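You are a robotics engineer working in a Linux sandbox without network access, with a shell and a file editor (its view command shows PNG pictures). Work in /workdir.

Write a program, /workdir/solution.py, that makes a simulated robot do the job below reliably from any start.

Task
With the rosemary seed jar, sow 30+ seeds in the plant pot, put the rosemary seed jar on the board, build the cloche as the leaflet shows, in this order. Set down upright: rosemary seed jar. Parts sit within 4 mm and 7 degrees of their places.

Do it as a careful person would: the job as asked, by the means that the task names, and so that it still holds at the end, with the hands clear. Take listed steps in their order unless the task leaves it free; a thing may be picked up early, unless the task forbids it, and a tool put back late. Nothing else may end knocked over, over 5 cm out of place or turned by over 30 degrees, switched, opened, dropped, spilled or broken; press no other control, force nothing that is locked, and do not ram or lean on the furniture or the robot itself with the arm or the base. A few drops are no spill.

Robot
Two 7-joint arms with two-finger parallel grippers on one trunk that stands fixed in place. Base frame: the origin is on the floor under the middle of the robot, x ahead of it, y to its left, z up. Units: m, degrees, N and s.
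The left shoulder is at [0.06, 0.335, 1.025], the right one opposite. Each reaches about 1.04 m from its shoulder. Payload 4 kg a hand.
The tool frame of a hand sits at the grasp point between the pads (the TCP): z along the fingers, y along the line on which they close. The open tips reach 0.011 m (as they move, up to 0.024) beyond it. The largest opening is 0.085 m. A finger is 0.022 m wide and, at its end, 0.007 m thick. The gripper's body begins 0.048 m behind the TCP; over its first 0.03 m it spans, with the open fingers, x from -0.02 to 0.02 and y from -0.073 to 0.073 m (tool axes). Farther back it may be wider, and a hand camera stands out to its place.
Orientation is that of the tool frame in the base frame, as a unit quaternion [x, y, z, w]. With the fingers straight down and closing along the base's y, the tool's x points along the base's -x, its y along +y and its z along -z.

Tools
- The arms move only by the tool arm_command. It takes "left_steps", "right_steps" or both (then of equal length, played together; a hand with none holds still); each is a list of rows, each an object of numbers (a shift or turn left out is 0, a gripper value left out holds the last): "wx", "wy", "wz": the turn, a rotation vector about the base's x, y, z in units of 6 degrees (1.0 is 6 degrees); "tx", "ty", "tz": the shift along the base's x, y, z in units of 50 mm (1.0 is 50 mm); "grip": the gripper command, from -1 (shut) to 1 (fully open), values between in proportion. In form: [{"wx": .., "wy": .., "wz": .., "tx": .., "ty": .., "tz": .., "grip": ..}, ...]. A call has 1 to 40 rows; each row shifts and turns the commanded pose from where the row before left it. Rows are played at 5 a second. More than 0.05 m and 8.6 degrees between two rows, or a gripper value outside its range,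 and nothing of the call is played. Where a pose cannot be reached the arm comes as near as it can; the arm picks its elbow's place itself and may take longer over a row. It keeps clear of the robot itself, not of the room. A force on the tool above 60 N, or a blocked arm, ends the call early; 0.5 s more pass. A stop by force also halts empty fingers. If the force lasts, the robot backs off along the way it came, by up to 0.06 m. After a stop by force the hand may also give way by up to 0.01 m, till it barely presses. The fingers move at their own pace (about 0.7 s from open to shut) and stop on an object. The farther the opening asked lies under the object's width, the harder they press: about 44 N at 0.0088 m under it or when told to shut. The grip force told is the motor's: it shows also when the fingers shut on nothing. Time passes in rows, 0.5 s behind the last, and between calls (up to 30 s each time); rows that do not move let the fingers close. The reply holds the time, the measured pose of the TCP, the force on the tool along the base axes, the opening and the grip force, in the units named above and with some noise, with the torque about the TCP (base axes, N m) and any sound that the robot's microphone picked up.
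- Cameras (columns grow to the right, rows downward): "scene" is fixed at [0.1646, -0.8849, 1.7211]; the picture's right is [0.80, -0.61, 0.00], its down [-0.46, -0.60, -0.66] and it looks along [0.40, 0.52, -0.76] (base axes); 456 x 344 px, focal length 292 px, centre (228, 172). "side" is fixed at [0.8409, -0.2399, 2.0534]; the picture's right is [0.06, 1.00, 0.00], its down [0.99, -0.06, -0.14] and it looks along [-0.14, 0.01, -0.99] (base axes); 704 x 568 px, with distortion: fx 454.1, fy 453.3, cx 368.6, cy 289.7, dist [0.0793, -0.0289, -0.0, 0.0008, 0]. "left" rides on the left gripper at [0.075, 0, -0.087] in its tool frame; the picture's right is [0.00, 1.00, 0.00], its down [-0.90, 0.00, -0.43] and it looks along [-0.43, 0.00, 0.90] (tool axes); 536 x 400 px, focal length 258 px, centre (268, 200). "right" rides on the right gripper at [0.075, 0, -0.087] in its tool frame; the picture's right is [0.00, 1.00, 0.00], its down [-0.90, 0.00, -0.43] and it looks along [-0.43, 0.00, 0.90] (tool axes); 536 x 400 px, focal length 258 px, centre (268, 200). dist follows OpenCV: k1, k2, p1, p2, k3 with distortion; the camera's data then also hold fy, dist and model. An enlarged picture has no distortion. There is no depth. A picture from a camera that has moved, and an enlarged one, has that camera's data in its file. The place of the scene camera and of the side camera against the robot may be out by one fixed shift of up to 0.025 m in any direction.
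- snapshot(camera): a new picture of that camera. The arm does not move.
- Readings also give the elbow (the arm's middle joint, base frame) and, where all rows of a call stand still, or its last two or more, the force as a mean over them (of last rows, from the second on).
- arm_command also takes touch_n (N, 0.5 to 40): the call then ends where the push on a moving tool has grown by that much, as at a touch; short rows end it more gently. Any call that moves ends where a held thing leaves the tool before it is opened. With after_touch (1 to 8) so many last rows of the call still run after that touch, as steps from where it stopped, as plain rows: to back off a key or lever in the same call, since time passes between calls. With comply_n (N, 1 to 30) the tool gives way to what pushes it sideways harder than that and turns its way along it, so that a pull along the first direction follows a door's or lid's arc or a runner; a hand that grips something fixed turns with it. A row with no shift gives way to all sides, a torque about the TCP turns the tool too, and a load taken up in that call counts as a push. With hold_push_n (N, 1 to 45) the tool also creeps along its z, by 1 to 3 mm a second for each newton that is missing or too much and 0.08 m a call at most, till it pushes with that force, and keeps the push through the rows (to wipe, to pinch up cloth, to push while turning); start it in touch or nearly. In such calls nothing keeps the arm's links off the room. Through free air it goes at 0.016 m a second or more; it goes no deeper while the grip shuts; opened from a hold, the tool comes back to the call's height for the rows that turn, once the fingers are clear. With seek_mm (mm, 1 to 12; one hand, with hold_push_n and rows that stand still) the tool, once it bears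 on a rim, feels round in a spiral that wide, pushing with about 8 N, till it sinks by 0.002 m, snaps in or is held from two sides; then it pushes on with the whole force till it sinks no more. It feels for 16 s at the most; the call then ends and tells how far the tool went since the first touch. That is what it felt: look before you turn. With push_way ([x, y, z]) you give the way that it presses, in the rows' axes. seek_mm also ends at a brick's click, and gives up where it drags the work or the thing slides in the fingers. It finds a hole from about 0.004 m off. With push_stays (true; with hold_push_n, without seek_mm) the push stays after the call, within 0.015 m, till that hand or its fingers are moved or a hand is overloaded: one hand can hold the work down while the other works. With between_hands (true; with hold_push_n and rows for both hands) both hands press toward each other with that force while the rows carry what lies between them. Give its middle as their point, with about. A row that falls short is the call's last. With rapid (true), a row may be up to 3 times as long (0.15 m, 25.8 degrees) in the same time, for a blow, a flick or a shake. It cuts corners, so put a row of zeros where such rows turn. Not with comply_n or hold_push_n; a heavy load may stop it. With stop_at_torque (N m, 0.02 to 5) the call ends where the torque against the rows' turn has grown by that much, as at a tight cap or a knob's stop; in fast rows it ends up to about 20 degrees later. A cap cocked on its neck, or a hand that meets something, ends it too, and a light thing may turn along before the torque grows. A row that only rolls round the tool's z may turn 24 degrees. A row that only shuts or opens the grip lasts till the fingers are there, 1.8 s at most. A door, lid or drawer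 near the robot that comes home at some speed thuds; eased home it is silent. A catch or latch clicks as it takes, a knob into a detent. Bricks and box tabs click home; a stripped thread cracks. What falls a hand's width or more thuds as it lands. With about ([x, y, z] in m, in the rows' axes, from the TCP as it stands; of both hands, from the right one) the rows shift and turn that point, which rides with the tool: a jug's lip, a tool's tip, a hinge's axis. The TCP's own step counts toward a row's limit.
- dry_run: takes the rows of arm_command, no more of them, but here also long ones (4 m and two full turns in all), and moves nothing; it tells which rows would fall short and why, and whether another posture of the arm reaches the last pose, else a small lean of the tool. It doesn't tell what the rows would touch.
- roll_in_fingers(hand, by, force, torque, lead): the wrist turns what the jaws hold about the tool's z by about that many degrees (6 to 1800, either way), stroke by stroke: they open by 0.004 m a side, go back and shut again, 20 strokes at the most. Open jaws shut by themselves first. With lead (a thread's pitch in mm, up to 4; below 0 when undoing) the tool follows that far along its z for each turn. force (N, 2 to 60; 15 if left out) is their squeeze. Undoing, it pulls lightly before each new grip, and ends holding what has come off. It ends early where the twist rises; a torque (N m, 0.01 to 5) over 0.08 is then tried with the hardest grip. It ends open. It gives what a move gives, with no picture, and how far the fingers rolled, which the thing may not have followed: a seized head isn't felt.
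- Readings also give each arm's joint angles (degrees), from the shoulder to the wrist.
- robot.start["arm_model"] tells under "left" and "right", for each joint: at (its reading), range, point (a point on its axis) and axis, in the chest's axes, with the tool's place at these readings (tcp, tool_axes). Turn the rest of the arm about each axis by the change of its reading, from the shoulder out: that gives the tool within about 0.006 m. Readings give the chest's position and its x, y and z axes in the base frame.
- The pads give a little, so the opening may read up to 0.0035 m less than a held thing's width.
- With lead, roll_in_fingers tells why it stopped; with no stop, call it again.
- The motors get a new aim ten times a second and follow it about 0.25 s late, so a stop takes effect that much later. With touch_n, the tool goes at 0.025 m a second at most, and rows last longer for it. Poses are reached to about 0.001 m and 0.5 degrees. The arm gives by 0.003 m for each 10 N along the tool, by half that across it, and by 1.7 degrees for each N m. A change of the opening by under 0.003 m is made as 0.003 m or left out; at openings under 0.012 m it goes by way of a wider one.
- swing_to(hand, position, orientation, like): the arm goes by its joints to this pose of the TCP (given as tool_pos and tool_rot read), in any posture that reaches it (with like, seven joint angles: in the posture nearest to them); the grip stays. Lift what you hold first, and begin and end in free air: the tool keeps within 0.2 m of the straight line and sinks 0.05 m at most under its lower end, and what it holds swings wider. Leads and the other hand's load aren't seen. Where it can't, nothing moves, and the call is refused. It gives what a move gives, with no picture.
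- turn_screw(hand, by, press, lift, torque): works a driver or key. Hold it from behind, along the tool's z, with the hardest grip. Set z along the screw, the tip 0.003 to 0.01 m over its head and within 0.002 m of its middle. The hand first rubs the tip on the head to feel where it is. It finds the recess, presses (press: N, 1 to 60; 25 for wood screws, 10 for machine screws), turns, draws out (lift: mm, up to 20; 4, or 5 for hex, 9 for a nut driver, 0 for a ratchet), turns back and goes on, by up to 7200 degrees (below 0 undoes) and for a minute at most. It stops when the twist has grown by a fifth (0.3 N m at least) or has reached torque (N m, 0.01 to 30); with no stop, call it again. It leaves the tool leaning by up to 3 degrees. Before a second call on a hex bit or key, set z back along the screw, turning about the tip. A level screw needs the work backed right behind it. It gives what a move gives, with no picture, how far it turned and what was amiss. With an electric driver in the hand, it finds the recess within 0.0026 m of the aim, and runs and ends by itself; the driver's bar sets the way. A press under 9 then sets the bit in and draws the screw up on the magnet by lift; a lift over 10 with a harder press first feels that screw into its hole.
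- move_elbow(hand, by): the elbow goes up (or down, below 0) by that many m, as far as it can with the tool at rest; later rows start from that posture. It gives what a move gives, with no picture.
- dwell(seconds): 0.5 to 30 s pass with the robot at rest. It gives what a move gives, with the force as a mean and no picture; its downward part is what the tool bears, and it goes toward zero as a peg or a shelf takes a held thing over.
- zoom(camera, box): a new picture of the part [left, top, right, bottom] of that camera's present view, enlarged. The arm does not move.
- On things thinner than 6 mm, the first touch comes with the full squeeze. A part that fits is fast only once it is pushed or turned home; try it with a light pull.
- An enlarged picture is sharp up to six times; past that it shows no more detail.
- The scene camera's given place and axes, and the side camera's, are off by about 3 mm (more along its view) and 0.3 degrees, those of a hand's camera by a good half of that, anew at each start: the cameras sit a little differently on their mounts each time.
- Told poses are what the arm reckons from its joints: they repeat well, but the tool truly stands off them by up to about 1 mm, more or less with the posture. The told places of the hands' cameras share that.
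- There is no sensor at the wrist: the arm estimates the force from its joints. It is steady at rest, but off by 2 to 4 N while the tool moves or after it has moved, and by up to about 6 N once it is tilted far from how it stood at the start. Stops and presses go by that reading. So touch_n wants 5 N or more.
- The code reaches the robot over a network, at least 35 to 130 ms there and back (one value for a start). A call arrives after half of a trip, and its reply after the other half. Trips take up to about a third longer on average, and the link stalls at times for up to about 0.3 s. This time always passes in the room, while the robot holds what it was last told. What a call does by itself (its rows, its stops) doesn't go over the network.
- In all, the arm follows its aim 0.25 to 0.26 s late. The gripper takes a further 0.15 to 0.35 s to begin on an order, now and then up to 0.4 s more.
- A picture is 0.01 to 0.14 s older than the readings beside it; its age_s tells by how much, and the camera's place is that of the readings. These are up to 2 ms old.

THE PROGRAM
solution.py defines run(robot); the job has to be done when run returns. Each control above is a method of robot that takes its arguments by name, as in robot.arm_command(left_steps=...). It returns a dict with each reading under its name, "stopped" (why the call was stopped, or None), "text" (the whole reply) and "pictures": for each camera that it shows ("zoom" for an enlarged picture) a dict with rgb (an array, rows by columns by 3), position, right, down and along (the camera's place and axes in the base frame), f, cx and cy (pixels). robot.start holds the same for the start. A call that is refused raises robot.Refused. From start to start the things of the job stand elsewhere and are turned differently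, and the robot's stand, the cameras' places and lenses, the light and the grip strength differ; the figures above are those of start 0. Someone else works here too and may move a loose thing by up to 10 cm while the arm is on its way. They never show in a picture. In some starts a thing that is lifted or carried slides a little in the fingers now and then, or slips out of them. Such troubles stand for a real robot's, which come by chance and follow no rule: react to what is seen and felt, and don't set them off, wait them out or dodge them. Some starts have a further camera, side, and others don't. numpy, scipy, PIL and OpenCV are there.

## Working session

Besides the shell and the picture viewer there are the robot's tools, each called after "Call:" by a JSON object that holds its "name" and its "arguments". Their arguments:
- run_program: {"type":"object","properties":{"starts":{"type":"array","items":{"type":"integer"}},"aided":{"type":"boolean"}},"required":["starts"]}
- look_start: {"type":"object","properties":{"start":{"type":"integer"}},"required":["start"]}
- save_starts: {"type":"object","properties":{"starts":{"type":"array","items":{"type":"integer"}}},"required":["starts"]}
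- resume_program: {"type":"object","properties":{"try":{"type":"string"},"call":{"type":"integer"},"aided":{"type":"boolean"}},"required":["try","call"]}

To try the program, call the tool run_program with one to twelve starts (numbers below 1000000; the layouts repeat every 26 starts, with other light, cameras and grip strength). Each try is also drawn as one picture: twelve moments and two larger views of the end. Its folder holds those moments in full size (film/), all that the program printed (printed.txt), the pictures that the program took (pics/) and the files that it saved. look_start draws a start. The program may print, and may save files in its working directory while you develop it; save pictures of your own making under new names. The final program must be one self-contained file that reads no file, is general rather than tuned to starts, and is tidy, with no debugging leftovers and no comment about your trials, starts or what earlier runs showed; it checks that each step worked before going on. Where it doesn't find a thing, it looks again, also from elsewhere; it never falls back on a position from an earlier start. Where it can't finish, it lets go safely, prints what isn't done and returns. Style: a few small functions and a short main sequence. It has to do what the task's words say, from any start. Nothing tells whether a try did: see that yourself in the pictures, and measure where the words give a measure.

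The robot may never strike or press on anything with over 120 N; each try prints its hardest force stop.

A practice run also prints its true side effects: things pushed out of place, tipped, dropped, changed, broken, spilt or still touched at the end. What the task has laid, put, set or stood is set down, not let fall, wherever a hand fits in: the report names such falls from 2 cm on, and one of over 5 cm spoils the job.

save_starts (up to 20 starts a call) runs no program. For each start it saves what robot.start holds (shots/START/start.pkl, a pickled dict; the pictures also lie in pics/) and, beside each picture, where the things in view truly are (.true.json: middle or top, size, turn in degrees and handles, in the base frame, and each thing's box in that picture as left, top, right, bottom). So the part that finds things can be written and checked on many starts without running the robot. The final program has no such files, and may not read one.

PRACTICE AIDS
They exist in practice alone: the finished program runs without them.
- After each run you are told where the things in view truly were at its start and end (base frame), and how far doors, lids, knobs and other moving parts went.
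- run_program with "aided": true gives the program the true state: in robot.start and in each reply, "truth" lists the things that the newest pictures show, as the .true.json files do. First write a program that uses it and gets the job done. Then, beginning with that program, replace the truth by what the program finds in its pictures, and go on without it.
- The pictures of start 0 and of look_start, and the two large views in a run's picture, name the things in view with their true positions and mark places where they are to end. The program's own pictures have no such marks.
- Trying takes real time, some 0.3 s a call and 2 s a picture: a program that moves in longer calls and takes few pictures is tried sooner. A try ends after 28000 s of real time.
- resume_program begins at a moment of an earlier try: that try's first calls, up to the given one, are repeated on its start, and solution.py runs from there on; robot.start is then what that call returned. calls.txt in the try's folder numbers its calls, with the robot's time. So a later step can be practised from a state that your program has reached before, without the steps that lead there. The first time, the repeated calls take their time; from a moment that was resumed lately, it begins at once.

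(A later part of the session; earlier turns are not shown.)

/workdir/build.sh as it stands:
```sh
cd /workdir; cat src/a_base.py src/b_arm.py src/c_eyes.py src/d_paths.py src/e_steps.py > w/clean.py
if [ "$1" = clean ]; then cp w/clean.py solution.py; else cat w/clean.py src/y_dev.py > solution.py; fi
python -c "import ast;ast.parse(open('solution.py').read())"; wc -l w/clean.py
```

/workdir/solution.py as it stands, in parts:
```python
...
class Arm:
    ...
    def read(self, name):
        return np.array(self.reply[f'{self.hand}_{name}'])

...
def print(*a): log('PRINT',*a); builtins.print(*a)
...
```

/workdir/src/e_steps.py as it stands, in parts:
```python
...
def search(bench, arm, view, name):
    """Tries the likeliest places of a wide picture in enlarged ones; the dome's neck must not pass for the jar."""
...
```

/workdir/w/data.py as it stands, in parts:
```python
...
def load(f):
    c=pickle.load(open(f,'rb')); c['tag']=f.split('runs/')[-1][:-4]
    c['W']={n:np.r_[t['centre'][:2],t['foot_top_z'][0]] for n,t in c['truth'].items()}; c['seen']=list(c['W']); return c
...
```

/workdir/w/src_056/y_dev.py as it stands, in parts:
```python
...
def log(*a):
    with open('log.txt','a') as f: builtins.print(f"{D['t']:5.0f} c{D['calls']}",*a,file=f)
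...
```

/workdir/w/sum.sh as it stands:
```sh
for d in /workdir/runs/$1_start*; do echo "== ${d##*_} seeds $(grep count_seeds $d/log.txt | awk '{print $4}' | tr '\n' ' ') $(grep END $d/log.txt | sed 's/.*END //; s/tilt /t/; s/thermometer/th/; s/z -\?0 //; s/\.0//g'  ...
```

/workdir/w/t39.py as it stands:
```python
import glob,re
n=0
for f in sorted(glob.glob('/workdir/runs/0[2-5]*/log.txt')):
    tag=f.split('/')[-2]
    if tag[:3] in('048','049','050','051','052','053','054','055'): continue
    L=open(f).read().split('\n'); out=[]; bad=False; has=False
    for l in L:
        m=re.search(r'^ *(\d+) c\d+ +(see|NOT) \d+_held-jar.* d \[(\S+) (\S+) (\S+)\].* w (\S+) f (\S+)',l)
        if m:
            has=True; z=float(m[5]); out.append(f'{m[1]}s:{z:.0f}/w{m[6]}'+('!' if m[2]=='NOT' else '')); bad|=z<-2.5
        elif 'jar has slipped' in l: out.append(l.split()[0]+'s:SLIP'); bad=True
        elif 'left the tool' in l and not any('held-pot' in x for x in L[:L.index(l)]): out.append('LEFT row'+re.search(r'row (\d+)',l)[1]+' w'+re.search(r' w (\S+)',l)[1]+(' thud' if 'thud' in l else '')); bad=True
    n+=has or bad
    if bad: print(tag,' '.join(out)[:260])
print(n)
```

```bash
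cd /workdir; sh w/sum.sh 057; python w/t39.py | grep 057_; grep -hE "held-jar" runs/057_start*/log.txt | awk '{print $5}' | sort -n | head -3 | tr '\n' ' '; echo; grep -E "plug|PRINT|MOVED" runs/057_start107/log.txt | tail -22 | cut -c1-150
```

```text
== start100 seeds 197  pot [-1 0] t0;stake [0 0.5] t0;th [3 -2.5] z -1 t5;dome [1 1] t0;plug [2 1] t0;
== start107 seeds 161  pot [-1 2] t0;stake [-0 0.5] t1;th [1 -3.5] z -1 t4;dome [0 1] t0;plug [0 0] t0;
== start116 seeds 207  pot [2 2] t0;stake [0 -0.5] t1;th [4 2.5] z -1 t4;dome [0 -1] t0;plug [0 -1] t0;
== start117 seeds 155  pot [-1 0] t0;stake [0 -0.5] t0;th [-0 -2.5] z -1 t4;dome [0 0] t0;plug [0 -1] t0;
== start127 seeds 129  pot [0 0] t0;stake [-0 0.5] t0;th [-2 -1.5] z -1 t4;dome [2 1] t0;plug [2 1] t0;
== start128 seeds 123  pot [1 2] t0;stake [0 0.5] t0;th [-3 -2.5] z -1 t5;dome [-1 0] t0;plug [0 0] t0;
== start129 seeds 141  pot [0 0] t0;stake [-1.1 -0.7] t0;th [2.1 2.7] z -1 t4;dome [-1 1] t0;plug [0 1] t0;
== start130 seeds 164  pot [0 2] t0;stake [-0 0.5] t0;th [2 -2.5] z -1 t5;dome [1 0] t0;plug [1 -1] t0;
057_start100 66s:0/w39.2 83s:-0/w39.2 118s:0/w39.2 126s:-0/w39.2 135s:-0/w39.2 141s:0/w39.2 LEFT row1 w0.0772
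057_start107 58s:0/w38.9 78s:0/w38.3 112s:0/w38.0 121s:-1/w38.0 132s:2/w38.0 138s:0/w38.0 LEFT row6 w0.0775
0.57 0.57 0.59 
   13 c16   see 009_plug 0.59 1.00 d [2.1 2.3 0.0] err [0.1 2.3 0.0] 
  481 c247   see 068_plug 0.48 0.88 d [-1.3 -2.7 -0.3] err [-1.2 -0.4 -0.3] 
  483 c249   see 069_plug 0.59 0.86 d [0.2 -0.1 -0.5] err [-1.0 -0.5 -0.8] 
  484 c251 MOVED plug [-55.0 9.0 0.0] yaw 0.0 tilt 0
  484 c251   NOT 070_plug 0.08 0.02 d [2.1 1.3 0.4] err [56.1 -8.1 -0.5] 
  487 c252 PRINT Setback: the plug is not where it was.
  495 c260   see 073_plug 0.53 0.98 d [0.2 0.4 0.0] err [1.2 3.4 -0.8] 
  517 c264   see 074_plug 0.37 0.78 d [-2.5 -3.5 0.8] err [-1.3 -0.1 -0.0] 
  519 c266   see 075_plug 0.48 0.78 d [0.5 -0.2 -0.6] err [-0.9 -0.3 -0.6] 
  520 c268   see 076_plug 0.39 0.86 d [-0.6 0.1 0.2] err [-1.4 -0.2 -0.5] 
  522 c270   see 077_plug 0.42 0.84 d [0.7 -0.1 -0.5] err [-0.7 -0.3 -1.0] 
  527 c275   see 078_held-plug 0.41 0.82 d [0.5 0.0 -0.1] err [-0.2 -0.2 -1.1] tilt 0.0/0 w 37.3 f 38.9
  536 c279   see 079_held-plug 0.55 0.82 d [-0.1 -0.0 -0.0] err [-0.1 -0.4 -0.8] tilt 0.1/0 w 37.3 f 37.8
  544 c286   see 081_held-plug 0.58 0.83 d [0.1 0.1 0.1] err [-0.3 -0.4 -1.1] tilt 0.4/0 w 37.3 f 38.2
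  560 c294   see 082_plug 0.57 0.87 d [0.8 -0.7 -0.5] err [-0.4 0.2 -0.4] 
  560 c294 sits ('plug', True)
  560 c294 PRINT Done: the seeds are sown, the jar is on the board and the cloche is built.
  562 c295 END plug [0.0 0.0] z -0 tilt 0
```

```bash
cd /workdir; sh build.sh clean; rm -rf w/src_058; cp -r src w/src_058; cp solution.py w/solution_058.py; python - <<'EOF'
import ast,re,collections
s=open('/workdir/solution.py').read(); t=ast.parse(s)
used=collections.Counter([n.id for n in ast.walk(t) if isinstance(n,ast.Name) and isinstance(n.ctx,ast.Load)]+[n.attr for n in ast.walk(t) if isinstance(n,ast.Attribute)])
defs=[n.name for n in ast.walk(t) if isinstance(n,(ast.FunctionDef,ast.ClassDef))]+[n.id for b in t.body if isinstance(b,ast.Assign) for n in ast.walk(b) if isinstance(n,ast.Name) and isinstance(n.ctx,ast.Store)]
print('unused:',[d for d in defs if not used[d] and f"'{d}'" not in s])
print('long:',[i+1 for i,l in enumerate(s.split('\n')) if len(l)>120])
print('longest funcs:',sorted([(n.end_lineno-n.lineno+1,n.name) for n in ast.walk(t) if isinstance(n,ast.FunctionDef)])[-4:])
print('suspicious:',re.findall(r'.*(?:truth|open\(|pickle|imwrite|trial|TODO|debug).*',s))
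EOF
grep -n "#" solution.py | cut -c1-150
```

```text
1243 w/clean.py
unused: ['run', '__init__', '__init__', '__init__', '__init__']
long: []
longest funcs: [(20, 'locate'), (22, 'best_way'), (22, 'set_dome'), (23, 'fit')]
suspicious: []
16:POT_PACE = 0.005  # per row; any faster, and the squeezed pot may lose soil
18:# Each thing as a stack of upright cylinders: radius and top above its foot.
29:# How each thing is held: the point of its axis `height` above its foot lies on the pads, `reach` beyond the TCP.
30:# The fingers come at `opening`, are told to go to `squeeze` and have lost the thing under `empty`.
42:JAR_WAIST = 0.048  # how far from its foot a fallen jar is taken
44:# What each thing goes into or onto, and how high above that one's foot its own foot ends.
78:# ---------------------------------------------------------------- the arms
80:# A held thing, with its foot and its axis in the tool frame.
204:# ---------------------------------------------------------------- choosing a way
280:# ---------------------------------------------------------------- what things look like
318:# Outline points, patches (colour and points), the weight of each, and whether the look's x turns to the camera.
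319:# Each row of `least` is enough to accept it: a share of the outline, a share of the first patch, which glare may wash
320:# out, and the second patch's lead over the third.
394:# Hue with its tolerance in degrees, and the saturation that counts in full.
399:# ---------------------------------------------------------------- pictures
584:# ---------------------------------------------------------------- the bench and the ways over it
750:# ---------------------------------------------------------------- finding the things
755:# How far from its guess a thing is looked for: level, in height (from near only) and in yaw.
878:# ---------------------------------------------------------------- taking and carrying
1042:# ---------------------------------------------------------------- the steps
```

Call:
{"name": "run_program", "arguments": {"starts": [131,132,133,134,135,136,137,138,139,140,141,142]}}

```text
start 131: the program ran to its end; ended at 549 s after 275 calls; force stops 0; side effects: none; picture: runs/058_start131/film.png
truly, at the start (base frame, m): rosemary seed jar middle [0.695, 0.283, 0.843], turned -87.0 degrees; plant pot middle [0.911, 0.024, 0.846], turned 121.0 degrees; board top [0.668, -0.043, 0.808], turned -90.0 degrees; cloche dish middle [0.668, -0.043, 0.826], turned -90.0 degrees; plant stake middle [0.621, 0.19, 0.869], turned -90.0 degrees; stem thermometer middle [0.714, 0.195, 0.869], turned -89.0 degrees; clear dome middle [0.67, -0.237, 0.901], turned -90.0 degrees; vent plug middle [0.717, 0.108, 0.82], turned -90.0 degrees; cloche board middle [0.668, -0.043, 0.804], turned -90.0 degrees; stake holder middle [0.666, 0.192, 0.823], turned -90.0 degrees
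truly, at the end (base frame, m): rosemary seed jar middle [0.609, 0.12, 0.851], turned 10.0 degrees; plant pot middle [0.668, -0.044, 0.878], turned 133.0 degrees; cloche dish middle [0.668, -0.043, 0.826], turned -90.0 degrees; plant stake middle [0.668, 0.017, 0.872], turned -90.0 degrees; stem thermometer middle [0.669, -0.104, 0.872], turned -100.0 degrees; clear dome middle [0.67, -0.042, 0.908], turned -90.0 degrees; vent plug middle [0.671, -0.042, 1.001], turned -70.0 degrees; cloche board middle [0.668, -0.043, 0.804], turned -90.0 degrees; stake holder middle [0.666, 0.193, 0.823], turned -89.0 degrees
truly, parts that move: seed drawer slides from 0 (shut) to 300 (open) mm: 0 at the start, 0 to 0 on the way, 0 at the end; label drawer slides from 0 (shut) to 300 (open) mm: 0 at the start, 0 to 0 on the way, 0 at the end; mister nozzle turns from 0 (shut) to 90 (open) degrees: 90 at the start, 90 to 90 on the way, 90 at the end; mister trigger turns from 0 (shut) to 20 (open) degrees: -0 at the start, -0 to -0 on the way, -0 at the end
Setback: the plug is not where it was.
Done: the seeds are sown, the jar is on the board and the cloche is built.

start 132: the program ran to its end; ended at 460 s after 246 calls; force stops 0; side effects: none; picture: runs/058_start132/film.png
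truly, at the start (base frame, m): rosemary seed jar middle [0.68, 0.309, 0.843], turned -92.0 degrees; plant pot middle [0.893, -0.04, 0.846], turned 154.0 degrees; board top [0.665, -0.085, 0.81], turned 95.0 degrees; cloche dish middle [0.665, -0.085, 0.828], turned 95.0 degrees; plant stake middle [0.729, -0.318, 0.872], turned 95.0 degrees; stem thermometer middle [0.637, -0.325, 0.871], turned 95.0 degrees; clear dome middle [0.647, 0.109, 0.903], turned 95.0 degrees; vent plug middle [0.628, -0.239, 0.822], turned 95.0 degrees; cloche board middle [0.665, -0.085, 0.806], turned 95.0 degrees; stake holder middle [0.685, -0.319, 0.825], turned 95.0 degrees
truly, at the end (base frame, m): rosemary seed jar middle [0.736, -0.215, 0.854], turned -117.0 degrees; plant pot middle [0.665, -0.086, 0.879], turned 167.0 degrees; board top [0.665, -0.085, 0.81], turned 95.0 degrees; cloche dish middle [0.664, -0.085, 0.828], turned 95.0 degrees; plant stake middle [0.669, -0.143, 0.874], turned 95.0 degrees; stem thermometer middle [0.656, -0.024, 0.874], turned 139.0 degrees; clear dome middle [0.663, -0.085, 0.91], turned 95.0 degrees; vent plug middle [0.662, -0.085, 1.003], turned 95.0 degrees; cloche board middle [0.665, -0.085, 0.806], turned 95.0 degrees; stake holder middle [0.681, -0.322, 0.825], turned 97.0 degrees; plant label middle [0.796, -0.299, 0.804], turned -82.0 degrees
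truly, parts that move: seed drawer slides from 0 (shut) to 300 (open) mm: 0 at the start, 0 to 0 on the way, 0 at the end; label drawer slides from 0 (shut) to 300 (open) mm: 0 at the start, 0 to 0 on the way, 0 at the end; mister nozzle turns from 0 (shut) to 90 (open) degrees: 90 at the start, 90 to 90 on the way, 90 at the end; mister trigger turns from 0 (shut) to 20 (open) degrees: -0 at the start, -0 to -0 on the way, -0 at the end; propagator switch turns from -12 (shut) to 12 (open) degrees: -12 at the start, -12 to -12 on the way, -12 at the end; cloth drawer slides from 0 (shut) to 300 (open) mm: 0 at the start, 0 to 0 on the way, 0 at the end
Done: the seeds are sown, the jar is on the board and the cloche is built.

start 133: the program ran to its end; ended at 590 s after 289 calls; force stops 0; side effects: none; picture: runs/058_start133/film.png
truly, at the start (base frame, m): rosemary seed jar middle [0.65, 0.39, 0.843], turned -87.0 degrees; plant pot middle [0.877, -0.103, 0.846], turned -118.0 degrees; board top [0.616, 0.029, 0.808], turned -91.0 degrees; cloche dish middle [0.616, 0.029, 0.826], turned -91.0 degrees; plant stake middle [0.577, 0.263, 0.869], turned -91.0 degrees; stem thermometer middle [0.67, 0.265, 0.869], turned -91.0 degrees; clear dome middle [0.612, -0.166, 0.901], turned -91.0 degrees; vent plug middle [0.67, 0.178, 0.82], turned -91.0 degrees; cloche leaflet middle [0.619, -0.483, 0.933], turned -91.0 degrees; stake holder middle [0.622, 0.264, 0.823], turned -91.0 degrees; cloth drawer middle [0.671, -0.48, 0.689], slid to 0.0 (shut 0.0, open 0.3); pot saucer middle [0.825, -0.61, 0.812], turned -90.0 degrees; spray head middle [0.888, -0.434, 0.896], turned -90.0 degrees
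truly, at the end (base frame, m): rosemary seed jar middle [0.581, 0.194, 0.851], turned -3.0 degrees; plant pot middle [0.615, 0.03, 0.878], turned -130.0 degrees; board top [0.617, 0.029, 0.808], turned -91.0 degrees; cloche dish middle [0.617, 0.029, 0.826], turned -91.0 degrees; plant stake middle [0.618, 0.087, 0.872], turned -91.0 degrees; stem thermometer middle [0.616, -0.033, 0.872], turned -138.0 degrees; clear dome middle [0.618, 0.029, 0.908], turned -56.0 degrees; vent plug middle [0.618, 0.029, 1.001], turned -103.0 degrees; cloche board middle [0.617, 0.029, 0.804], turned -91.0 degrees; stake holder middle [0.622, 0.264, 0.823], turned -91.0 degrees
truly, parts that move: cloth drawer slides from 0 (shut) to 300 (open) mm: 0 at the start, 0 to 0 on the way, 0 at the end; seed drawer slides from 0 (shut) to 300 (open) mm: 0 at the start, 0 to 0 on the way, 0 at the end; kitchen scale tare button slides from 0 (shut) to 2 (open) mm: -0 at the start, -0 to -0 on the way, -0 at the end; mister nozzle turns from 0 (shut) to 90 (open) degrees: 90 at the start, 90 to 90 on the way, 90 at the end; mister trigger turns from 0 (shut) to 20 (open) degrees: -0 at the start, -0 to -0 on the way, -0 at the end; label drawer slides from 0 (shut) to 300 (open) mm: 0 at the start, 0 to 0 on the way, 0 at the end
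Setback: the stake has slipped.
Done: the seeds are sown, the jar is on the board and the cloche is built.

start 134: the program ran to its end; ended at 561 s after 295 calls; force stops 0; side effects: none; picture: runs/058_start134/film.png
truly, at the start (base frame, m): rosemary seed jar middle [0.681, 0.268, 0.843], turned -84.0 degrees; plant pot middle [0.86, -0.174, 0.846], turned -76.0 degrees; board top [0.617, -0.075, 0.808], turned -90.0 degrees; cloche dish middle [0.617, -0.075, 0.826], turned -90.0 degrees; plant stake middle [0.571, 0.157, 0.869], turned -90.0 degrees; stem thermometer middle [0.664, 0.163, 0.869], turned -90.0 degrees; clear dome middle [0.618, -0.27, 0.901], turned -90.0 degrees; vent plug middle [0.666, 0.075, 0.82], turned -90.0 degrees; stake holder middle [0.616, 0.16, 0.823], turned -90.0 degrees; cloche board middle [0.617, -0.075, 0.804], turned -90.0 degrees; wooden dibber middle [0.785, 0.201, 0.813], turned 82.0 degrees
truly, at the end (base frame, m): rosemary seed jar middle [0.556, 0.065, 0.851], turned -81.0 degrees; plant pot middle [0.618, -0.074, 0.878], turned -51.0 degrees; board top [0.617, -0.075, 0.808], turned -90.0 degrees; cloche dish middle [0.618, -0.075, 0.826], turned -90.0 degrees; plant stake middle [0.617, -0.017, 0.872], turned -90.0 degrees; stem thermometer middle [0.617, -0.137, 0.872], turned -136.0 degrees; clear dome middle [0.619, -0.075, 0.908], turned -66.0 degrees; vent plug middle [0.619, -0.075, 1.001], turned -75.0 degrees; cloche board middle [0.617, -0.075, 0.804], turned -90.0 degrees; stake holder middle [0.615, 0.163, 0.823], turned -92.0 degrees
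truly, parts that move: seed drawer slides from 0 (shut) to 300 (open) mm: 0 at the start, 0 to 0 on the way, 0 at the end; kitchen scale tare button slides from 0 (shut) to 2 (open) mm: -0 at the start, -0 to -0 on the way, -0 at the end; mister nozzle turns from 0 (shut) to 90 (open) degrees: 90 at the start, 90 to 90 on the way, 90 at the end; mister trigger turns from 0 (shut) to 20 (open) degrees: -0 at the start, -0 to -0 on the way, -0 at the end; label drawer slides from 0 (shut) to 300 (open) mm: 0 at the start, 0 to 0 on the way, 0 at the end
Setback: the thermometer has slipped.
Done: the seeds are sown, the jar is on the board and the cloche is built.

start 135: the program ran to its end; ended at 513 s after 274 calls; force stops 0; side effects: none; picture: runs/058_start135/film.png
truly, at the start (base frame, m): rosemary seed jar middle [0.673, 0.323, 0.843], turned -82.0 degrees; plant pot middle [0.883, -0.199, 0.846], turned 139.0 degrees; board top [0.653, -0.031, 0.808], turned -91.0 degrees; cloche dish middle [0.653, -0.031, 0.826], turned -91.0 degrees; plant stake middle [0.613, 0.202, 0.869], turned -91.0 degrees; stem thermometer middle [0.705, 0.205, 0.869], turned -91.0 degrees; clear dome middle [0.649, -0.226, 0.901], turned -91.0 degrees; vent plug middle [0.706, 0.118, 0.82], turned -91.0 degrees; stake holder middle [0.658, 0.204, 0.823], turned -91.0 degrees
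truly, at the end (base frame, m): rosemary seed jar middle [0.597, 0.091, 0.851], turned -128.0 degrees; plant pot middle [0.652, -0.031, 0.878], turned -171.0 degrees; board top [0.653, -0.031, 0.808], turned -91.0 degrees; cloche dish middle [0.653, -0.032, 0.826], turned -91.0 degrees; plant stake middle [0.654, 0.027, 0.872], turned -91.0 degrees; stem thermometer middle [0.652, -0.093, 0.872], turned -139.0 degrees; clear dome middle [0.654, -0.033, 0.908], turned -50.0 degrees; vent plug middle [0.655, -0.033, 1.001], turned -79.0 degrees; cloche board middle [0.653, -0.031, 0.804], turned -91.0 degrees; stake holder middle [0.658, 0.204, 0.823], turned -91.0 degrees
truly, parts that move: seed drawer slides from 0 (shut) to 300 (open) mm: 0 at the start, 0 to 0 on the way, 0 at the end; label drawer slides from 0 (shut) to 300 (open) mm: 0 at the start, 0 to 0 on the way, 0 at the end; mister nozzle turns from 0 (shut) to 90 (open) degrees: 90 at the start, 90 to 90 on the way, 90 at the end; mister trigger turns from 0 (shut) to 20 (open) degrees: -0 at the start, -0 to -0 on the way, -0 at the end; propagator switch turns from -12 (shut) to 12 (open) degrees: -12 at the start, -12 to -12 on the way, -12 at the end; cloth drawer slides from 0 (shut) to 300 (open) mm: 0 at the start, 0 to 0 on the way, 0 at the end
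Done: the seeds are sown, the jar is on the board and the cloche is built.

start 136: the program ran to its end; ended at 514 s after 264 calls; force stops 0; side effects: none; picture: runs/058_start136/film.png
truly, at the start (base frame, m): rosemary seed jar middle [0.628, 0.308, 0.843], turned -78.0 degrees; plant pot middle [0.841, -0.066, 0.846], turned -82.0 degrees; board top [0.612, -0.05, 0.808], turned -90.0 degrees; cloche dish middle [0.612, -0.05, 0.826], turned -90.0 degrees; plant stake middle [0.565, 0.183, 0.869], turned -90.0 degrees; stem thermometer middle [0.657, 0.188, 0.869], turned -89.0 degrees; clear dome middle [0.613, -0.245, 0.901], turned -90.0 degrees; vent plug middle [0.66, 0.101, 0.82], turned -90.0 degrees; cloche board middle [0.612, -0.05, 0.804], turned -90.0 degrees; stake holder middle [0.61, 0.185, 0.823], turned -90.0 degrees
truly, at the end (base frame, m): rosemary seed jar middle [0.553, 0.084, 0.851], turned -90.0 degrees; plant pot middle [0.613, -0.051, 0.878], turned -58.0 degrees; board top [0.612, -0.05, 0.808], turned -90.0 degrees; cloche dish middle [0.612, -0.05, 0.826], turned -90.0 degrees; plant stake middle [0.612, 0.007, 0.872], turned -90.0 degrees; stem thermometer middle [0.61, -0.11, 0.872], turned -104.0 degrees; clear dome middle [0.611, -0.05, 0.908], turned -54.0 degrees; vent plug middle [0.612, -0.051, 1.001], turned -78.0 degrees; cloche board middle [0.612, -0.05, 0.804], turned -90.0 degrees; stake holder middle [0.609, 0.186, 0.823], turned -89.0 degrees
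truly, parts that move: seed drawer slides from 0 (shut) to 300 (open) mm: 0 at the start, 0 to 0 on the way, 0 at the end; label drawer slides from 0 (shut) to 300 (open) mm: 0 at the start, 0 to 0 on the way, 0 at the end; mister nozzle turns from 0 (shut) to 90 (open) degrees: 90 at the start, 90 to 90 on the way, 90 at the end; mister trigger turns from 0 (shut) to 20 (open) degrees: -0 at the start, -0 to -0 on the way, -0 at the end
Done: the seeds are sown, the jar is on the board and the cloche is built.

start 137: the program ran to its end; ended at 523 s after 267 calls; force stops 0; side effects: none; picture: runs/058_start137/film.png
truly, at the start (base frame, m): rosemary seed jar middle [0.605, 0.307, 0.843], turned -77.0 degrees; plant pot middle [0.84, -0.025, 0.846], turned 120.0 degrees; board top [0.559, -0.049, 0.808], turned -89.0 degrees; cloche dish middle [0.559, -0.049, 0.826], turned -89.0 degrees; plant stake middle [0.51, 0.183, 0.869], turned -89.0 degrees; stem thermometer middle [0.603, 0.189, 0.869], turned -89.0 degrees; clear dome middle [0.563, -0.244, 0.901], turned -89.0 degrees; vent plug middle [0.607, 0.102, 0.82], turned -89.0 degrees; cloche board middle [0.559, -0.049, 0.804], turned -89.0 degrees; stake holder middle [0.555, 0.186, 0.823], turned -89.0 degrees; label drawer middle [0.621, -0.05, 0.689], slid to 0.0 (shut 0.0, open 0.3)
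truly, at the end (base frame, m): rosemary seed jar middle [0.495, 0.104, 0.851], turned 15.0 degrees; plant pot middle [0.558, -0.049, 0.878], turned 106.0 degrees; board top [0.559, -0.049, 0.808], turned -89.0 degrees; cloche dish middle [0.56, -0.049, 0.826], turned -89.0 degrees; plant stake middle [0.558, 0.008, 0.872], turned -89.0 degrees; stem thermometer middle [0.561, -0.111, 0.872], turned -131.0 degrees; clear dome middle [0.559, -0.049, 0.908], turned -65.0 degrees; vent plug middle [0.559, -0.049, 1.001], turned -100.0 degrees; cloche board middle [0.559, -0.049, 0.804], turned -89.0 degrees; stake holder middle [0.555, 0.186, 0.823], turned -89.0 degrees; cloche leaflet middle [0.563, -0.631, 0.933], turned -87.0 degrees
truly, parts that move: label drawer slides from 0 (shut) to 300 (open) mm: 0 at the start, 0 to 0 on the way, 0 at the end; seed drawer slides from 0 (shut) to 300 (open) mm: 0 at the start, 0 to 0 on the way, 0 at the end; kitchen scale tare button slides from 0 (shut) to 2 (open) mm: -0 at the start, -0 to -0 on the way, -0 at the end; mister nozzle turns from 0 (shut) to 90 (open) degrees: 90 at the start, 90 to 90 on the way, 90 at the end; mister trigger turns from 0 (shut) to 20 (open) degrees: -0 at the start, -0 to -0 on the way, -0 at the end
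Done: the seeds are sown, the jar is on the board and the cloche is built.

start 138: the program ran to its end; ended at 506 s after 256 calls; force stops 0; side effects: none; picture: runs/058_start138/film.png
truly, at the start (base frame, m): rosemary seed jar middle [0.658, 0.361, 0.843], turned -92.0 degrees; plant pot middle [0.835, -0.105, 0.846], turned 168.0 degrees; board top [0.622, -0.044, 0.808], turned -92.0 degrees; cloche dish middle [0.622, -0.044, 0.826], turned -92.0 degrees; plant stake middle [0.583, 0.19, 0.869], turned -92.0 degrees; stem thermometer middle [0.676, 0.192, 0.869], turned -92.0 degrees; clear dome middle [0.616, -0.239, 0.901], turned -92.0 degrees; vent plug middle [0.676, 0.105, 0.82], turned -92.0 degrees; stake holder middle [0.628, 0.191, 0.823], turned -92.0 degrees; cloche board middle [0.622, -0.044, 0.804], turned -92.0 degrees
truly, at the end (base frame, m): rosemary seed jar middle [0.565, 0.094, 0.851], turned -116.0 degrees; plant pot middle [0.622, -0.043, 0.878], turned 179.0 degrees; board top [0.622, -0.044, 0.808], turned -92.0 degrees; cloche dish middle [0.622, -0.044, 0.826], turned -92.0 degrees; plant stake middle [0.623, 0.016, 0.872], turned -92.0 degrees; stem thermometer middle [0.622, -0.104, 0.872], turned -109.0 degrees; clear dome middle [0.623, -0.045, 0.908], turned -56.0 degrees; vent plug middle [0.624, -0.045, 1.001], turned -80.0 degrees; cloche board middle [0.622, -0.044, 0.804], turned -92.0 degrees; stake holder middle [0.628, 0.191, 0.823], turned -91.0 degrees
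truly, parts that move: seed drawer slides from 0 (shut) to 300 (open) mm: 0 at the start, 0 to 0 on the way, 0 at the end; label drawer slides from 0 (shut) to 300 (open) mm: 0 at the start, 0 to 0 on the way, 0 at the end; kitchen scale tare button slides from 0 (shut) to 2 (open) mm: -0 at the start, -0 to -0 on the way, -0 at the end; mister nozzle turns from 0 (shut) to 90 (open) degrees: 90 at the start, 90 to 90 on the way, 90 at the end; mister trigger turns from 0 (shut) to 20 (open) degrees: -0 at the start, -0 to -0 on the way, -0 at the end
Done: the seeds are sown, the jar is on the board and the cloche is built.

start 139: the program ran to its end; ended at 535 s after 274 calls; force stops 0; side effects: none; picture: runs/058_start139/film.png
truly, at the start (base frame, m): rosemary seed jar middle [0.669, 0.338, 0.843], turned -96.0 degrees; plant pot middle [0.851, -0.023, 0.846], turned 71.0 degrees; board top [0.626, -0.018, 0.808], turned -90.0 degrees; cloche dish middle [0.626, -0.018, 0.826], turned -90.0 degrees; plant stake middle [0.582, 0.216, 0.869], turned -90.0 degrees; stem thermometer middle [0.675, 0.22, 0.869], turned -90.0 degrees; clear dome middle [0.624, -0.213, 0.901], turned -90.0 degrees; vent plug middle [0.677, 0.132, 0.82], turned -90.0 degrees; stake holder middle [0.627, 0.217, 0.823], turned -90.0 degrees
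truly, at the end (base frame, m): rosemary seed jar middle [0.565, 0.118, 0.851], turned -107.0 degrees; plant pot middle [0.626, -0.018, 0.878], turned 71.0 degrees; board top [0.626, -0.018, 0.808], turned -90.0 degrees; cloche dish middle [0.626, -0.018, 0.826], turned -90.0 degrees; plant stake middle [0.626, 0.041, 0.872], turned -90.0 degrees; stem thermometer middle [0.628, -0.076, 0.872], turned -104.0 degrees; clear dome middle [0.627, -0.017, 0.908], turned -103.0 degrees; vent plug middle [0.628, -0.017, 1.001], turned -78.0 degrees; cloche board middle [0.626, -0.018, 0.804], turned -90.0 degrees; stake holder middle [0.627, 0.217, 0.823], turned -90.0 degrees
truly, parts that move: seed drawer slides from 0 (shut) to 300 (open) mm: 0 at the start, 0 to 0 on the way, 0 at the end; label drawer slides from 0 (shut) to 300 (open) mm: 0 at the start, 0 to 0 on the way, 0 at the end; mister nozzle turns from 0 (shut) to 90 (open) degrees: 90 at the start, 90 to 90 on the way, 90 at the end; mister trigger turns from 0 (shut) to 20 (open) degrees: -0 at the start, -0 to -0 on the way, -0 at the end
Setback: the dome is not where it was.
Done: the seeds are sown, the jar is on the board and the cloche is built.

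start 140: the program ran to its end; ended at 495 s after 253 calls; force stops 0; side effects: none; picture: runs/058_start140/film.png
truly, at the start (base frame, m): rosemary seed jar middle [0.641, 0.372, 0.843], turned -77.0 degrees; plant pot middle [0.875, -0.016, 0.846], turned -42.0 degrees; board top [0.633, -0.036, 0.808], turned -90.0 degrees; cloche dish middle [0.633, -0.036, 0.826], turned -90.0 degrees; plant stake middle [0.587, 0.197, 0.869], turned -90.0 degrees; stem thermometer middle [0.68, 0.202, 0.869], turned -90.0 degrees; clear dome middle [0.633, -0.231, 0.901], turned -90.0 degrees; vent plug middle [0.683, 0.114, 0.82], turned -90.0 degrees; cloche board middle [0.633, -0.036, 0.804], turned -90.0 degrees; stake holder middle [0.632, 0.199, 0.823], turned -90.0 degrees; label drawer middle [0.671, 0.0, 0.689], slid to 0.0 (shut 0.0, open 0.3)
truly, at the end (base frame, m): rosemary seed jar middle [0.572, 0.102, 0.851], turned -102.0 degrees; plant pot middle [0.634, -0.035, 0.878], turned -17.0 degrees; board top [0.633, -0.036, 0.808], turned -90.0 degrees; cloche dish middle [0.633, -0.036, 0.826], turned -90.0 degrees; plant stake middle [0.633, 0.022, 0.872], turned -90.0 degrees; stem thermometer middle [0.634, -0.098, 0.872], turned -132.0 degrees; clear dome middle [0.634, -0.037, 0.908], turned -54.0 degrees; vent plug middle [0.635, -0.037, 1.001], turned -78.0 degrees; cloche board middle [0.633, -0.036, 0.804], turned -90.0 degrees; stake holder middle [0.632, 0.199, 0.823], turned -90.0 degrees
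truly, parts that move: label drawer slides from 0 (shut) to 300 (open) mm: 0 at the start, 0 to 0 on the way, 0 at the end; seed drawer slides from 0 (shut) to 300 (open) mm: 0 at the start, 0 to 0 on the way, 0 at the end; kitchen scale tare button slides from 0 (shut) to 2 (open) mm: -0 at the start, -0 to -0 on the way, -0 at the end; mister nozzle turns from 0 (shut) to 90 (open) degrees: 90 at the start, 90 to 90 on the way, 90 at the end; mister trigger turns from 0 (shut) to 20 (open) degrees: -0 at the start, -0 to -0 on the way, -0 at the end
Done: the seeds are sown, the jar is on the board and the cloche is built.

start 141: the program ran to its end; ended at 481 s after 257 calls; force stops 0; side effects: none; picture: runs/058_start141/film.png
truly, at the start (base frame, m): rosemary seed jar middle [0.578, 0.326, 0.843], turned -79.0 degrees; plant pot middle [0.856, 0.03, 0.846], turned -174.0 degrees; board top [0.575, -0.032, 0.808], turned -89.0 degrees; cloche dish middle [0.575, -0.032, 0.826], turned -89.0 degrees; plant stake middle [0.527, 0.2, 0.869], turned -89.0 degrees; stem thermometer middle [0.62, 0.206, 0.869], turned -89.0 degrees; clear dome middle [0.577, -0.227, 0.901], turned -89.0 degrees; vent plug middle [0.623, 0.118, 0.82], turned -89.0 degrees; cloche board middle [0.575, -0.032, 0.804], turned -89.0 degrees; stake holder middle [0.572, 0.203, 0.823], turned -89.0 degrees
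truly, at the end (base frame, m): rosemary seed jar middle [0.513, 0.104, 0.851], turned -115.0 degrees; plant pot middle [0.574, -0.032, 0.878], turned -174.0 degrees; board top [0.575, -0.032, 0.808], turned -89.0 degrees; cloche dish middle [0.575, -0.032, 0.826], turned -89.0 degrees; plant stake middle [0.574, 0.026, 0.872], turned -90.0 degrees; stem thermometer middle [0.574, -0.094, 0.872], turned -134.0 degrees; clear dome middle [0.574, -0.032, 0.908], turned -65.0 degrees; vent plug middle [0.575, -0.032, 1.001], turned -92.0 degrees; cloche board middle [0.575, -0.032, 0.804], turned -89.0 degrees; stake holder middle [0.573, 0.203, 0.823], turned -89.0 degrees
truly, parts that move: seed drawer slides from 0 (shut) to 300 (open) mm: 0 at the start, 0 to 0 on the way, 0 at the end; label drawer slides from 0 (shut) to 300 (open) mm: 0 at the start, 0 to 0 on the way, 0 at the end; kitchen scale tare button slides from 0 (shut) to 2 (open) mm: -0 at the start, -0 to -0 on the way, -0 at the end; mister nozzle turns from 0 (shut) to 90 (open) degrees: 90 at the start, 90 to 90 on the way, 90 at the end; mister trigger turns from 0 (shut) to 20 (open) degrees: -0 at the start, -0 to -0 on the way, -0 at the end
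Done: the seeds are sown, the jar is on the board and the cloche is built.

start 142: the program ran to its end; ended at 508 s after 276 calls; force stops 0; side effects: none; picture: runs/058_start142/film.png
truly, at the start (base frame, m): rosemary seed jar middle [0.584, 0.381, 0.843], turned -92.0 degrees; plant pot middle [0.786, -0.075, 0.846], turned -175.0 degrees; board top [0.563, 0.021, 0.808], turned 89.0 degrees; cloche dish middle [0.563, 0.021, 0.826], turned 89.0 degrees; plant stake middle [0.602, -0.217, 0.869], turned 89.0 degrees; stem thermometer middle [0.514, -0.216, 0.869], turned 88.0 degrees; clear dome middle [0.568, 0.216, 0.901], turned 89.0 degrees; vent plug middle [0.509, -0.127, 0.82], turned 89.0 degrees; stake holder middle [0.557, -0.214, 0.823], turned 89.0 degrees; cloche board middle [0.563, 0.021, 0.804], turned 89.0 degrees
truly, at the end (base frame, m): rosemary seed jar middle [0.581, -0.129, 0.851], turned -68.0 degrees; plant pot middle [0.564, 0.021, 0.878], turned -164.0 degrees; board top [0.563, 0.021, 0.808], turned 89.0 degrees; cloche dish middle [0.563, 0.021, 0.826], turned 88.0 degrees; plant stake middle [0.562, -0.036, 0.872], turned 88.0 degrees; stem thermometer middle [0.568, 0.082, 0.872], turned 134.0 degrees; clear dome middle [0.562, 0.021, 0.908], turned 72.0 degrees; vent plug middle [0.563, 0.022, 1.001], turned 112.0 degrees; cloche board middle [0.563, 0.021, 0.804], turned 89.0 degrees; stake holder middle [0.557, -0.214, 0.823], turned 88.0 degrees
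truly, parts that move: seed drawer slides from 0 (shut) to 300 (open) mm: 0 at the start, 0 to 0 on the way, 0 at the end; kitchen scale tare button slides from 0 (shut) to 2 (open) mm: -0 at the start, -0 to -0 on the way, -0 at the end; mister nozzle turns from 0 (shut) to 90 (open) degrees: 90 at the start, 90 to 90 on the way, 90 at the end; mister trigger turns from 0 (shut) to 20 (open) degrees: -0 at the start, -0 to -0 on the way, -0 at the end; label drawer slides from 0 (shut) to 300 (open) mm: 0 at the start, 0 to 0 on the way, 0 at the end; cloth drawer slides from 0 (shut) to 300 (open) mm: 0 at the start, 0 to 0 on the way, 0 at the end
Done: the seeds are sown, the jar is on the board and the cloche is built.
```

```bash
cd /workdir; cmp solution.py w/solution_058.py && echo same; cat > w/t41.py <<'EOF'
import numpy as np
R={131:((668,-43,-90),(668,-44),(668,17),(669,-104),(670,-42),(671,-42),-100),
132:((664,-85,95),(665,-86),(669,-143),(656,-24),(663,-85),(662,-85),139),
133:((617,29,-91),(615,30),(618,87),(616,-33),(618,29),(618,29),-138),
134:((618,-75,-90),(618,-74),(617,-17),(617,-137),(619,-75),(619,-75),-136),
135:((653,-32,-91),(652,-31),(654,27),(652,-93),(654,-33),(655,-33),-139),
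136:((612,-50,-90),(613,-51),(612,7),(610,-110),(611,-50),(612,-51),-104),
137:((560,-49,-89),(558,-49),(558,8),(561,-111),(559,-49),(559,-49),-131),
138:((622,-44,-92),(622,-43),(623,16),(622,-104),(623,-45),(624,-45),-109),
139:((626,-18,-90),(626,-18),(626,41),(628,-76),(627,-17),(628,-17),-104),
140:((633,-36,-90),(634,-35),(633,22),(634,-98),(634,-37),(635,-37),-132),
141:((575,-32,-89),(574,-32),(574,26),(574,-94),(574,-32),(575,-32),-134),
142:((563,21,88),(564,21),(562,-36),(568,82),(562,21),(563,22),134)}
print('start  pot stake therm dome plug | therm radial,tangential, yaw rel')
for s,(d,*P,ty) in R.items():
    u=np.array([np.cos(np.radians(d[2])),np.sin(np.radians(d[2]))]); E=[np.array(p)-d[:2]-58.5*k*u for p,k in zip(P,(0,-1,1,0,0))]
    print(s,' '.join('%5.1f'%np.linalg.norm(e) for e in E),'| %.1f %.1f'%(E[2]@u,E[2]@[-u[1],u[0]]),ty-d[2])
EOF
python w/t41.py; ls runs/058_start132/film; ls runs/058_start132/pics | wc -l
```

```text
same
start  pot stake therm dome plug | therm radial,tangential, yaw rel
131   1.0   1.5   2.7   2.2   3.2 | 2.5 1.0 -10
132   1.4   0.3   4.0   1.0   2.0 | 3.0 2.7 44
133   2.2   0.5   3.5   1.0   1.0 | 3.5 0.1 -47
134   1.0   1.1   3.6   1.0   1.0 | 3.5 -1.0 -46
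135   1.4   0.5   2.5   1.4   2.2 | 2.5 0.1 -48
136   1.4   1.5   2.5   1.0   1.0 | 1.5 -2.0 -14
137   2.0   1.8   3.5   1.0   1.0 | 3.5 -0.1 -42
138   1.0   1.9   2.6   1.4   2.2 | 1.5 2.1 -17
139   0.0   0.5   2.1   1.4   2.2 | -0.5 2.0 -14
140   1.4   0.5   3.6   1.4   2.2 | 3.5 1.0 -42
141   1.0   0.5   4.0   1.0   0.0 | 3.5 -2.1 -45
142   1.0   1.8   3.9   1.0   1.0 | 2.6 -2.9 46
00_0s.png
01_26s.png
02_74s.png
03_100s.png
04_120s.png
05_145s.png
06_181s.png
07_224s.png
08_273s.png
09_324s.png
10_413s.png
11_460s.png
158
```

View /workdir/runs/058_start132/film.png

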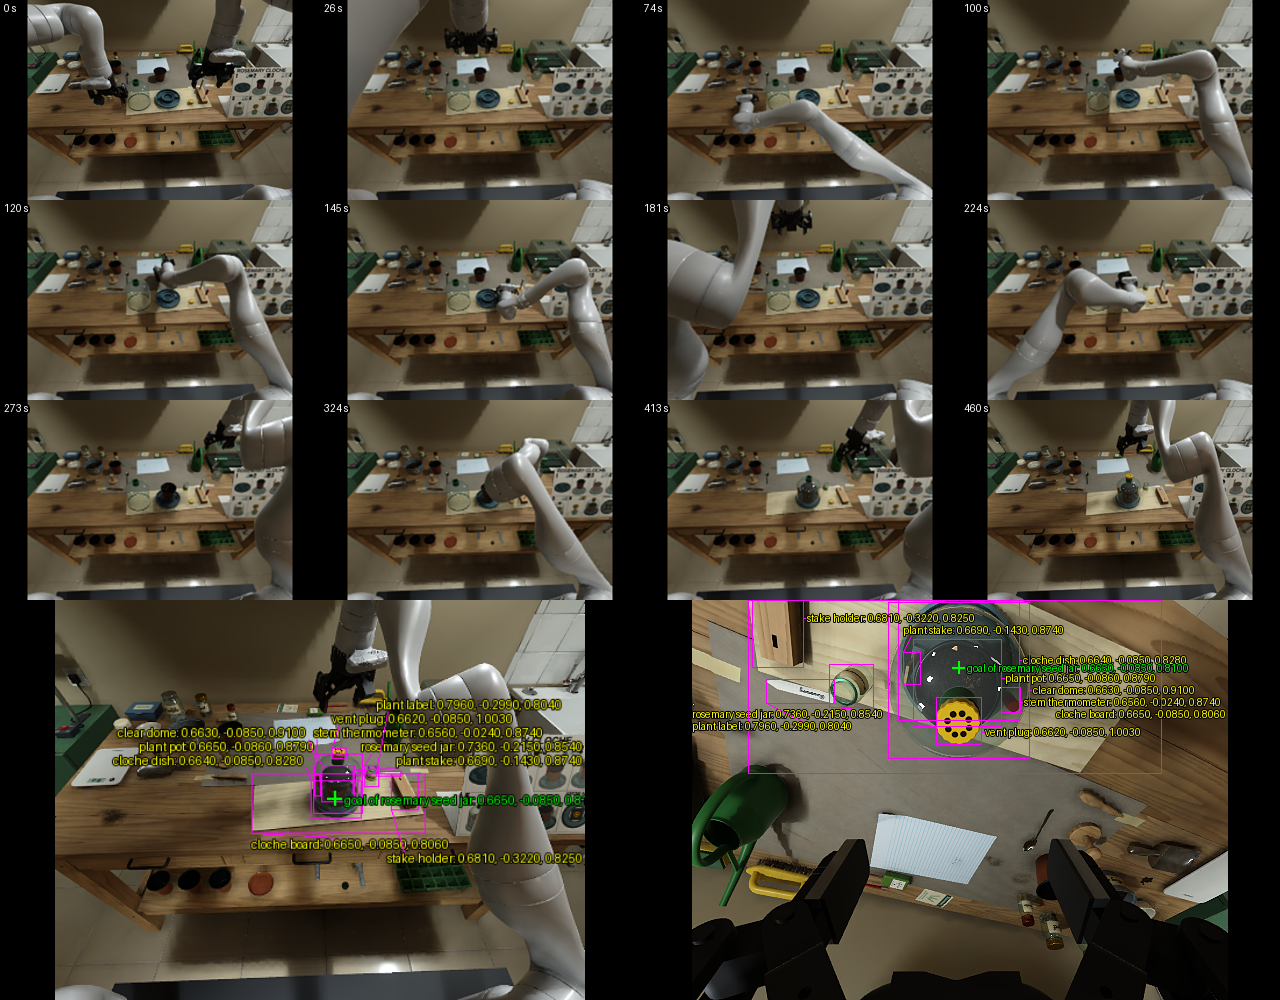

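```bash
cd /workdir; cat > w/t42.py <<'EOF'
import glob,re,pickle,numpy as np
rows=[]
for d in sorted(glob.glob('/workdir/runs/0[3-5]*')):
    try: L=open(d+'/log.txt').read().split('\n')
    except OSError: continue
    e=[l for l in L if 'END thermometer' in l]
    if not e or not any('Done' in l for l in L): continue
    k=[i for i,l in enumerate(L) if 'held-thermometer' in l]
    if not k: continue
    pick=[l for l in L[:k[0]] if ' begin ' in l][-1]; place=[l for l in L[k[0]:k[-1]+2] if 'bring_over' in l]
    if not place: continue
    T={}
    for f in sorted(glob.glob(d+'/[0-9][0-9][0-9]_*.pkl'))[-6:]: T.update(pickle.load(open(f,'rb'))['truth'])
    if 'thermometer' not in T or 'dish' not in T: continue
    t,dish=T['thermometer'],T['dish']; u=np.array([np.cos(np.radians(dish['yaw'])),np.sin(np.radians(dish['yaw']))])
    E=1000*(np.array(t['centre'][:2])-dish['centre'][:2])-58.5*u
    py=float(re.search(r"y(-?\d+) l",place[-1])[1]); ky=float(re.search(r"y(-?\d+) l",pick)[1])
    rows.append((py*np.sign(-dish['yaw']),ky*np.sign(-dish['yaw']),abs((t['yaw']-dish['yaw']+180)%360-180),E@u,E@[-u[1],u[0]],np.linalg.norm(E),t['tilt'],1000*(t['foot_top_z'][0]-dish['foot_top_z'][0]-0.007)))
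R=np.array(rows); np.set_printoptions(suppress=True,precision=1,linewidth=150); print(len(R))
for name,col,bins in(('place yaw',0,(-100,-5,8,20,32,44,100)),('rel yaw',2,(0,8,18,30,40,60,180))):
    for a,b in zip(bins,bins[1:]):
        m=(R[:,col]>=a)&(R[:,col]<b)
        if m.any(): print(name,a,b,'n',m.sum(),'pick %.0f place %.0f rel %.0f'%tuple(R[m,:3][:,[1,0,2]].mean(0)),'radial %.1f |tang| %.1f off %.2f max %.1f tilt %.1f'%(R[m,3].mean(),abs(R[m,4]).mean(),R[m,5].mean(),R[m,5].max(),R[m,6].mean()))
print(R[np.argsort(R[:,2])][::2])
EOF
python w/t42.py; python - <<'EOF'
import pickle,glob
c=pickle.load(open(sorted(glob.glob('/workdir/runs/057_start116/[0-9]*_*.pkl'))[-1],'rb')); print(c['truth'].get('thermometer'), c['truth'].get('stake'))
EOF
```

```text
56
place yaw -5 8 n 47 pick 31 place 4 rel 30 radial 2.4 |tang| 1.4 off 3.10 max 4.0 tilt 4.1
place yaw 8 20 n 9 pick 28 place 10 rel 32 radial 2.1 |tang| 2.0 off 3.20 max 4.7 tilt 3.6
rel yaw 0 8 n 1 pick 24 place 6 rel 5 radial 3.5 |tang| 0.1 off 3.51 max 3.5 tilt 4.0
rel yaw 8 18 n 17 pick 22 place 5 rel 12 radial 1.8 |tang| 1.7 off 2.79 max 3.3 tilt 3.8
rel yaw 18 30 n 9 pick 24 place 5 rel 20 radial 2.0 |tang| 0.5 off 2.63 max 2.8 tilt 3.2
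rel yaw 30 40 n 2 pick 42 place 6 rel 39 radial 2.5 |tang| 2.1 off 3.32 max 3.4 tilt 4.0
rel yaw 40 60 n 27 pick 37 place 5 rel 45 radial 2.7 |tang| 1.8 off 3.46 max 4.7 tilt 4.4
[[ 6.  24.   5.   3.5  0.1  3.5  4.  -1. ]
 [ 4.  24.   8.   2.5  1.   2.7  4.  -1. ]
 [ 5.  24.  10.   1.5  2.1  2.6  4.  -1. ]
 [ 6.  24.  11.   0.5  3.   3.1  4.  -0. ]
 [ 4.  24.  12.   2.5  1.   2.7  4.  -1. ]
 [ 4.  24.  12.   1.6 -3.   3.3  4.  -1. ]
 [ 4.  24.  13.   2.5 -0.1  2.5  4.  -1. ]
 [ 4.  24.  13.   1.5 -2.   2.5  4.  -1. ]
 [ 5.  24.  16.   1.5  2.   2.5  3.  -0. ]
 [ 4.  24.  18.   2.5  0.1  2.5  4.  -0. ]
 [ 5.  24.  18.   2.6 -0.9  2.7  3.  -0. ]
 [ 4.  24.  19.   2.5 -0.   2.5  3.  -1. ]
 [ 8.  24.  19.   2.6 -0.9  2.7  3.  -0. ]
 [ 3.  24.  29.  -2.4  1.   2.6  4.  -1. ]
 [ 4.  48.  39.   2.5 -2.3  3.4  4.  -1. ]
 [ 7.  48.  40.   2.6 -1.3  2.9  4.  -1. ]
 [ 2.  36.  43.   3.5  1.2  3.7  4.  -1. ]
 [ 3.  36.  43.   2.5 -1.   2.7  4.  -1. ]
 [ 3.  36.  44.   2.6 -2.9  3.9  5.  -1. ]
 [ 3.  36.  44.   3.6  0.3  3.6  5.  -1. ]
 [ 2.  36.  45.   2.5 -3.   3.9  5.  -1. ]
 [ 4.  36.  45.   2.5 -2.1  3.3  5.  -1. ]
 [ 3.  36.  45.   2.5  2.   3.2  5.  -1. ]
 [ 3.  36.  45.   2.5  1.   2.7  4.  -1. ]
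 [ 4.  36.  45.   2.6  2.9  3.9  5.  -1. ]
 [ 3.  36.  47.   2.6  1.9  3.2  4.  -1. ]
 [17.  48.  48.   1.5 -2.2  2.7  4.   1. ]
 [ 3.  36.  49.   3.6  0.8  3.7  4.  -1. ]]
{'name': 'stem thermometer', 'centre': [0.568, 0.082, 0.872], 'size': [0.014, 0.014, 0.115], 'yaw': 140.0, 'tilt': 4, 'foot_top_z': [0.814, 0.93]} {'name': 'plant stake', 'centre': [0.562, -0.038, 0.872], 'size': [0.003, 0.018, 0.115], 'yaw': 88.0, 'tilt': 1, 'foot_top_z': [0.815, 0.93]}
```

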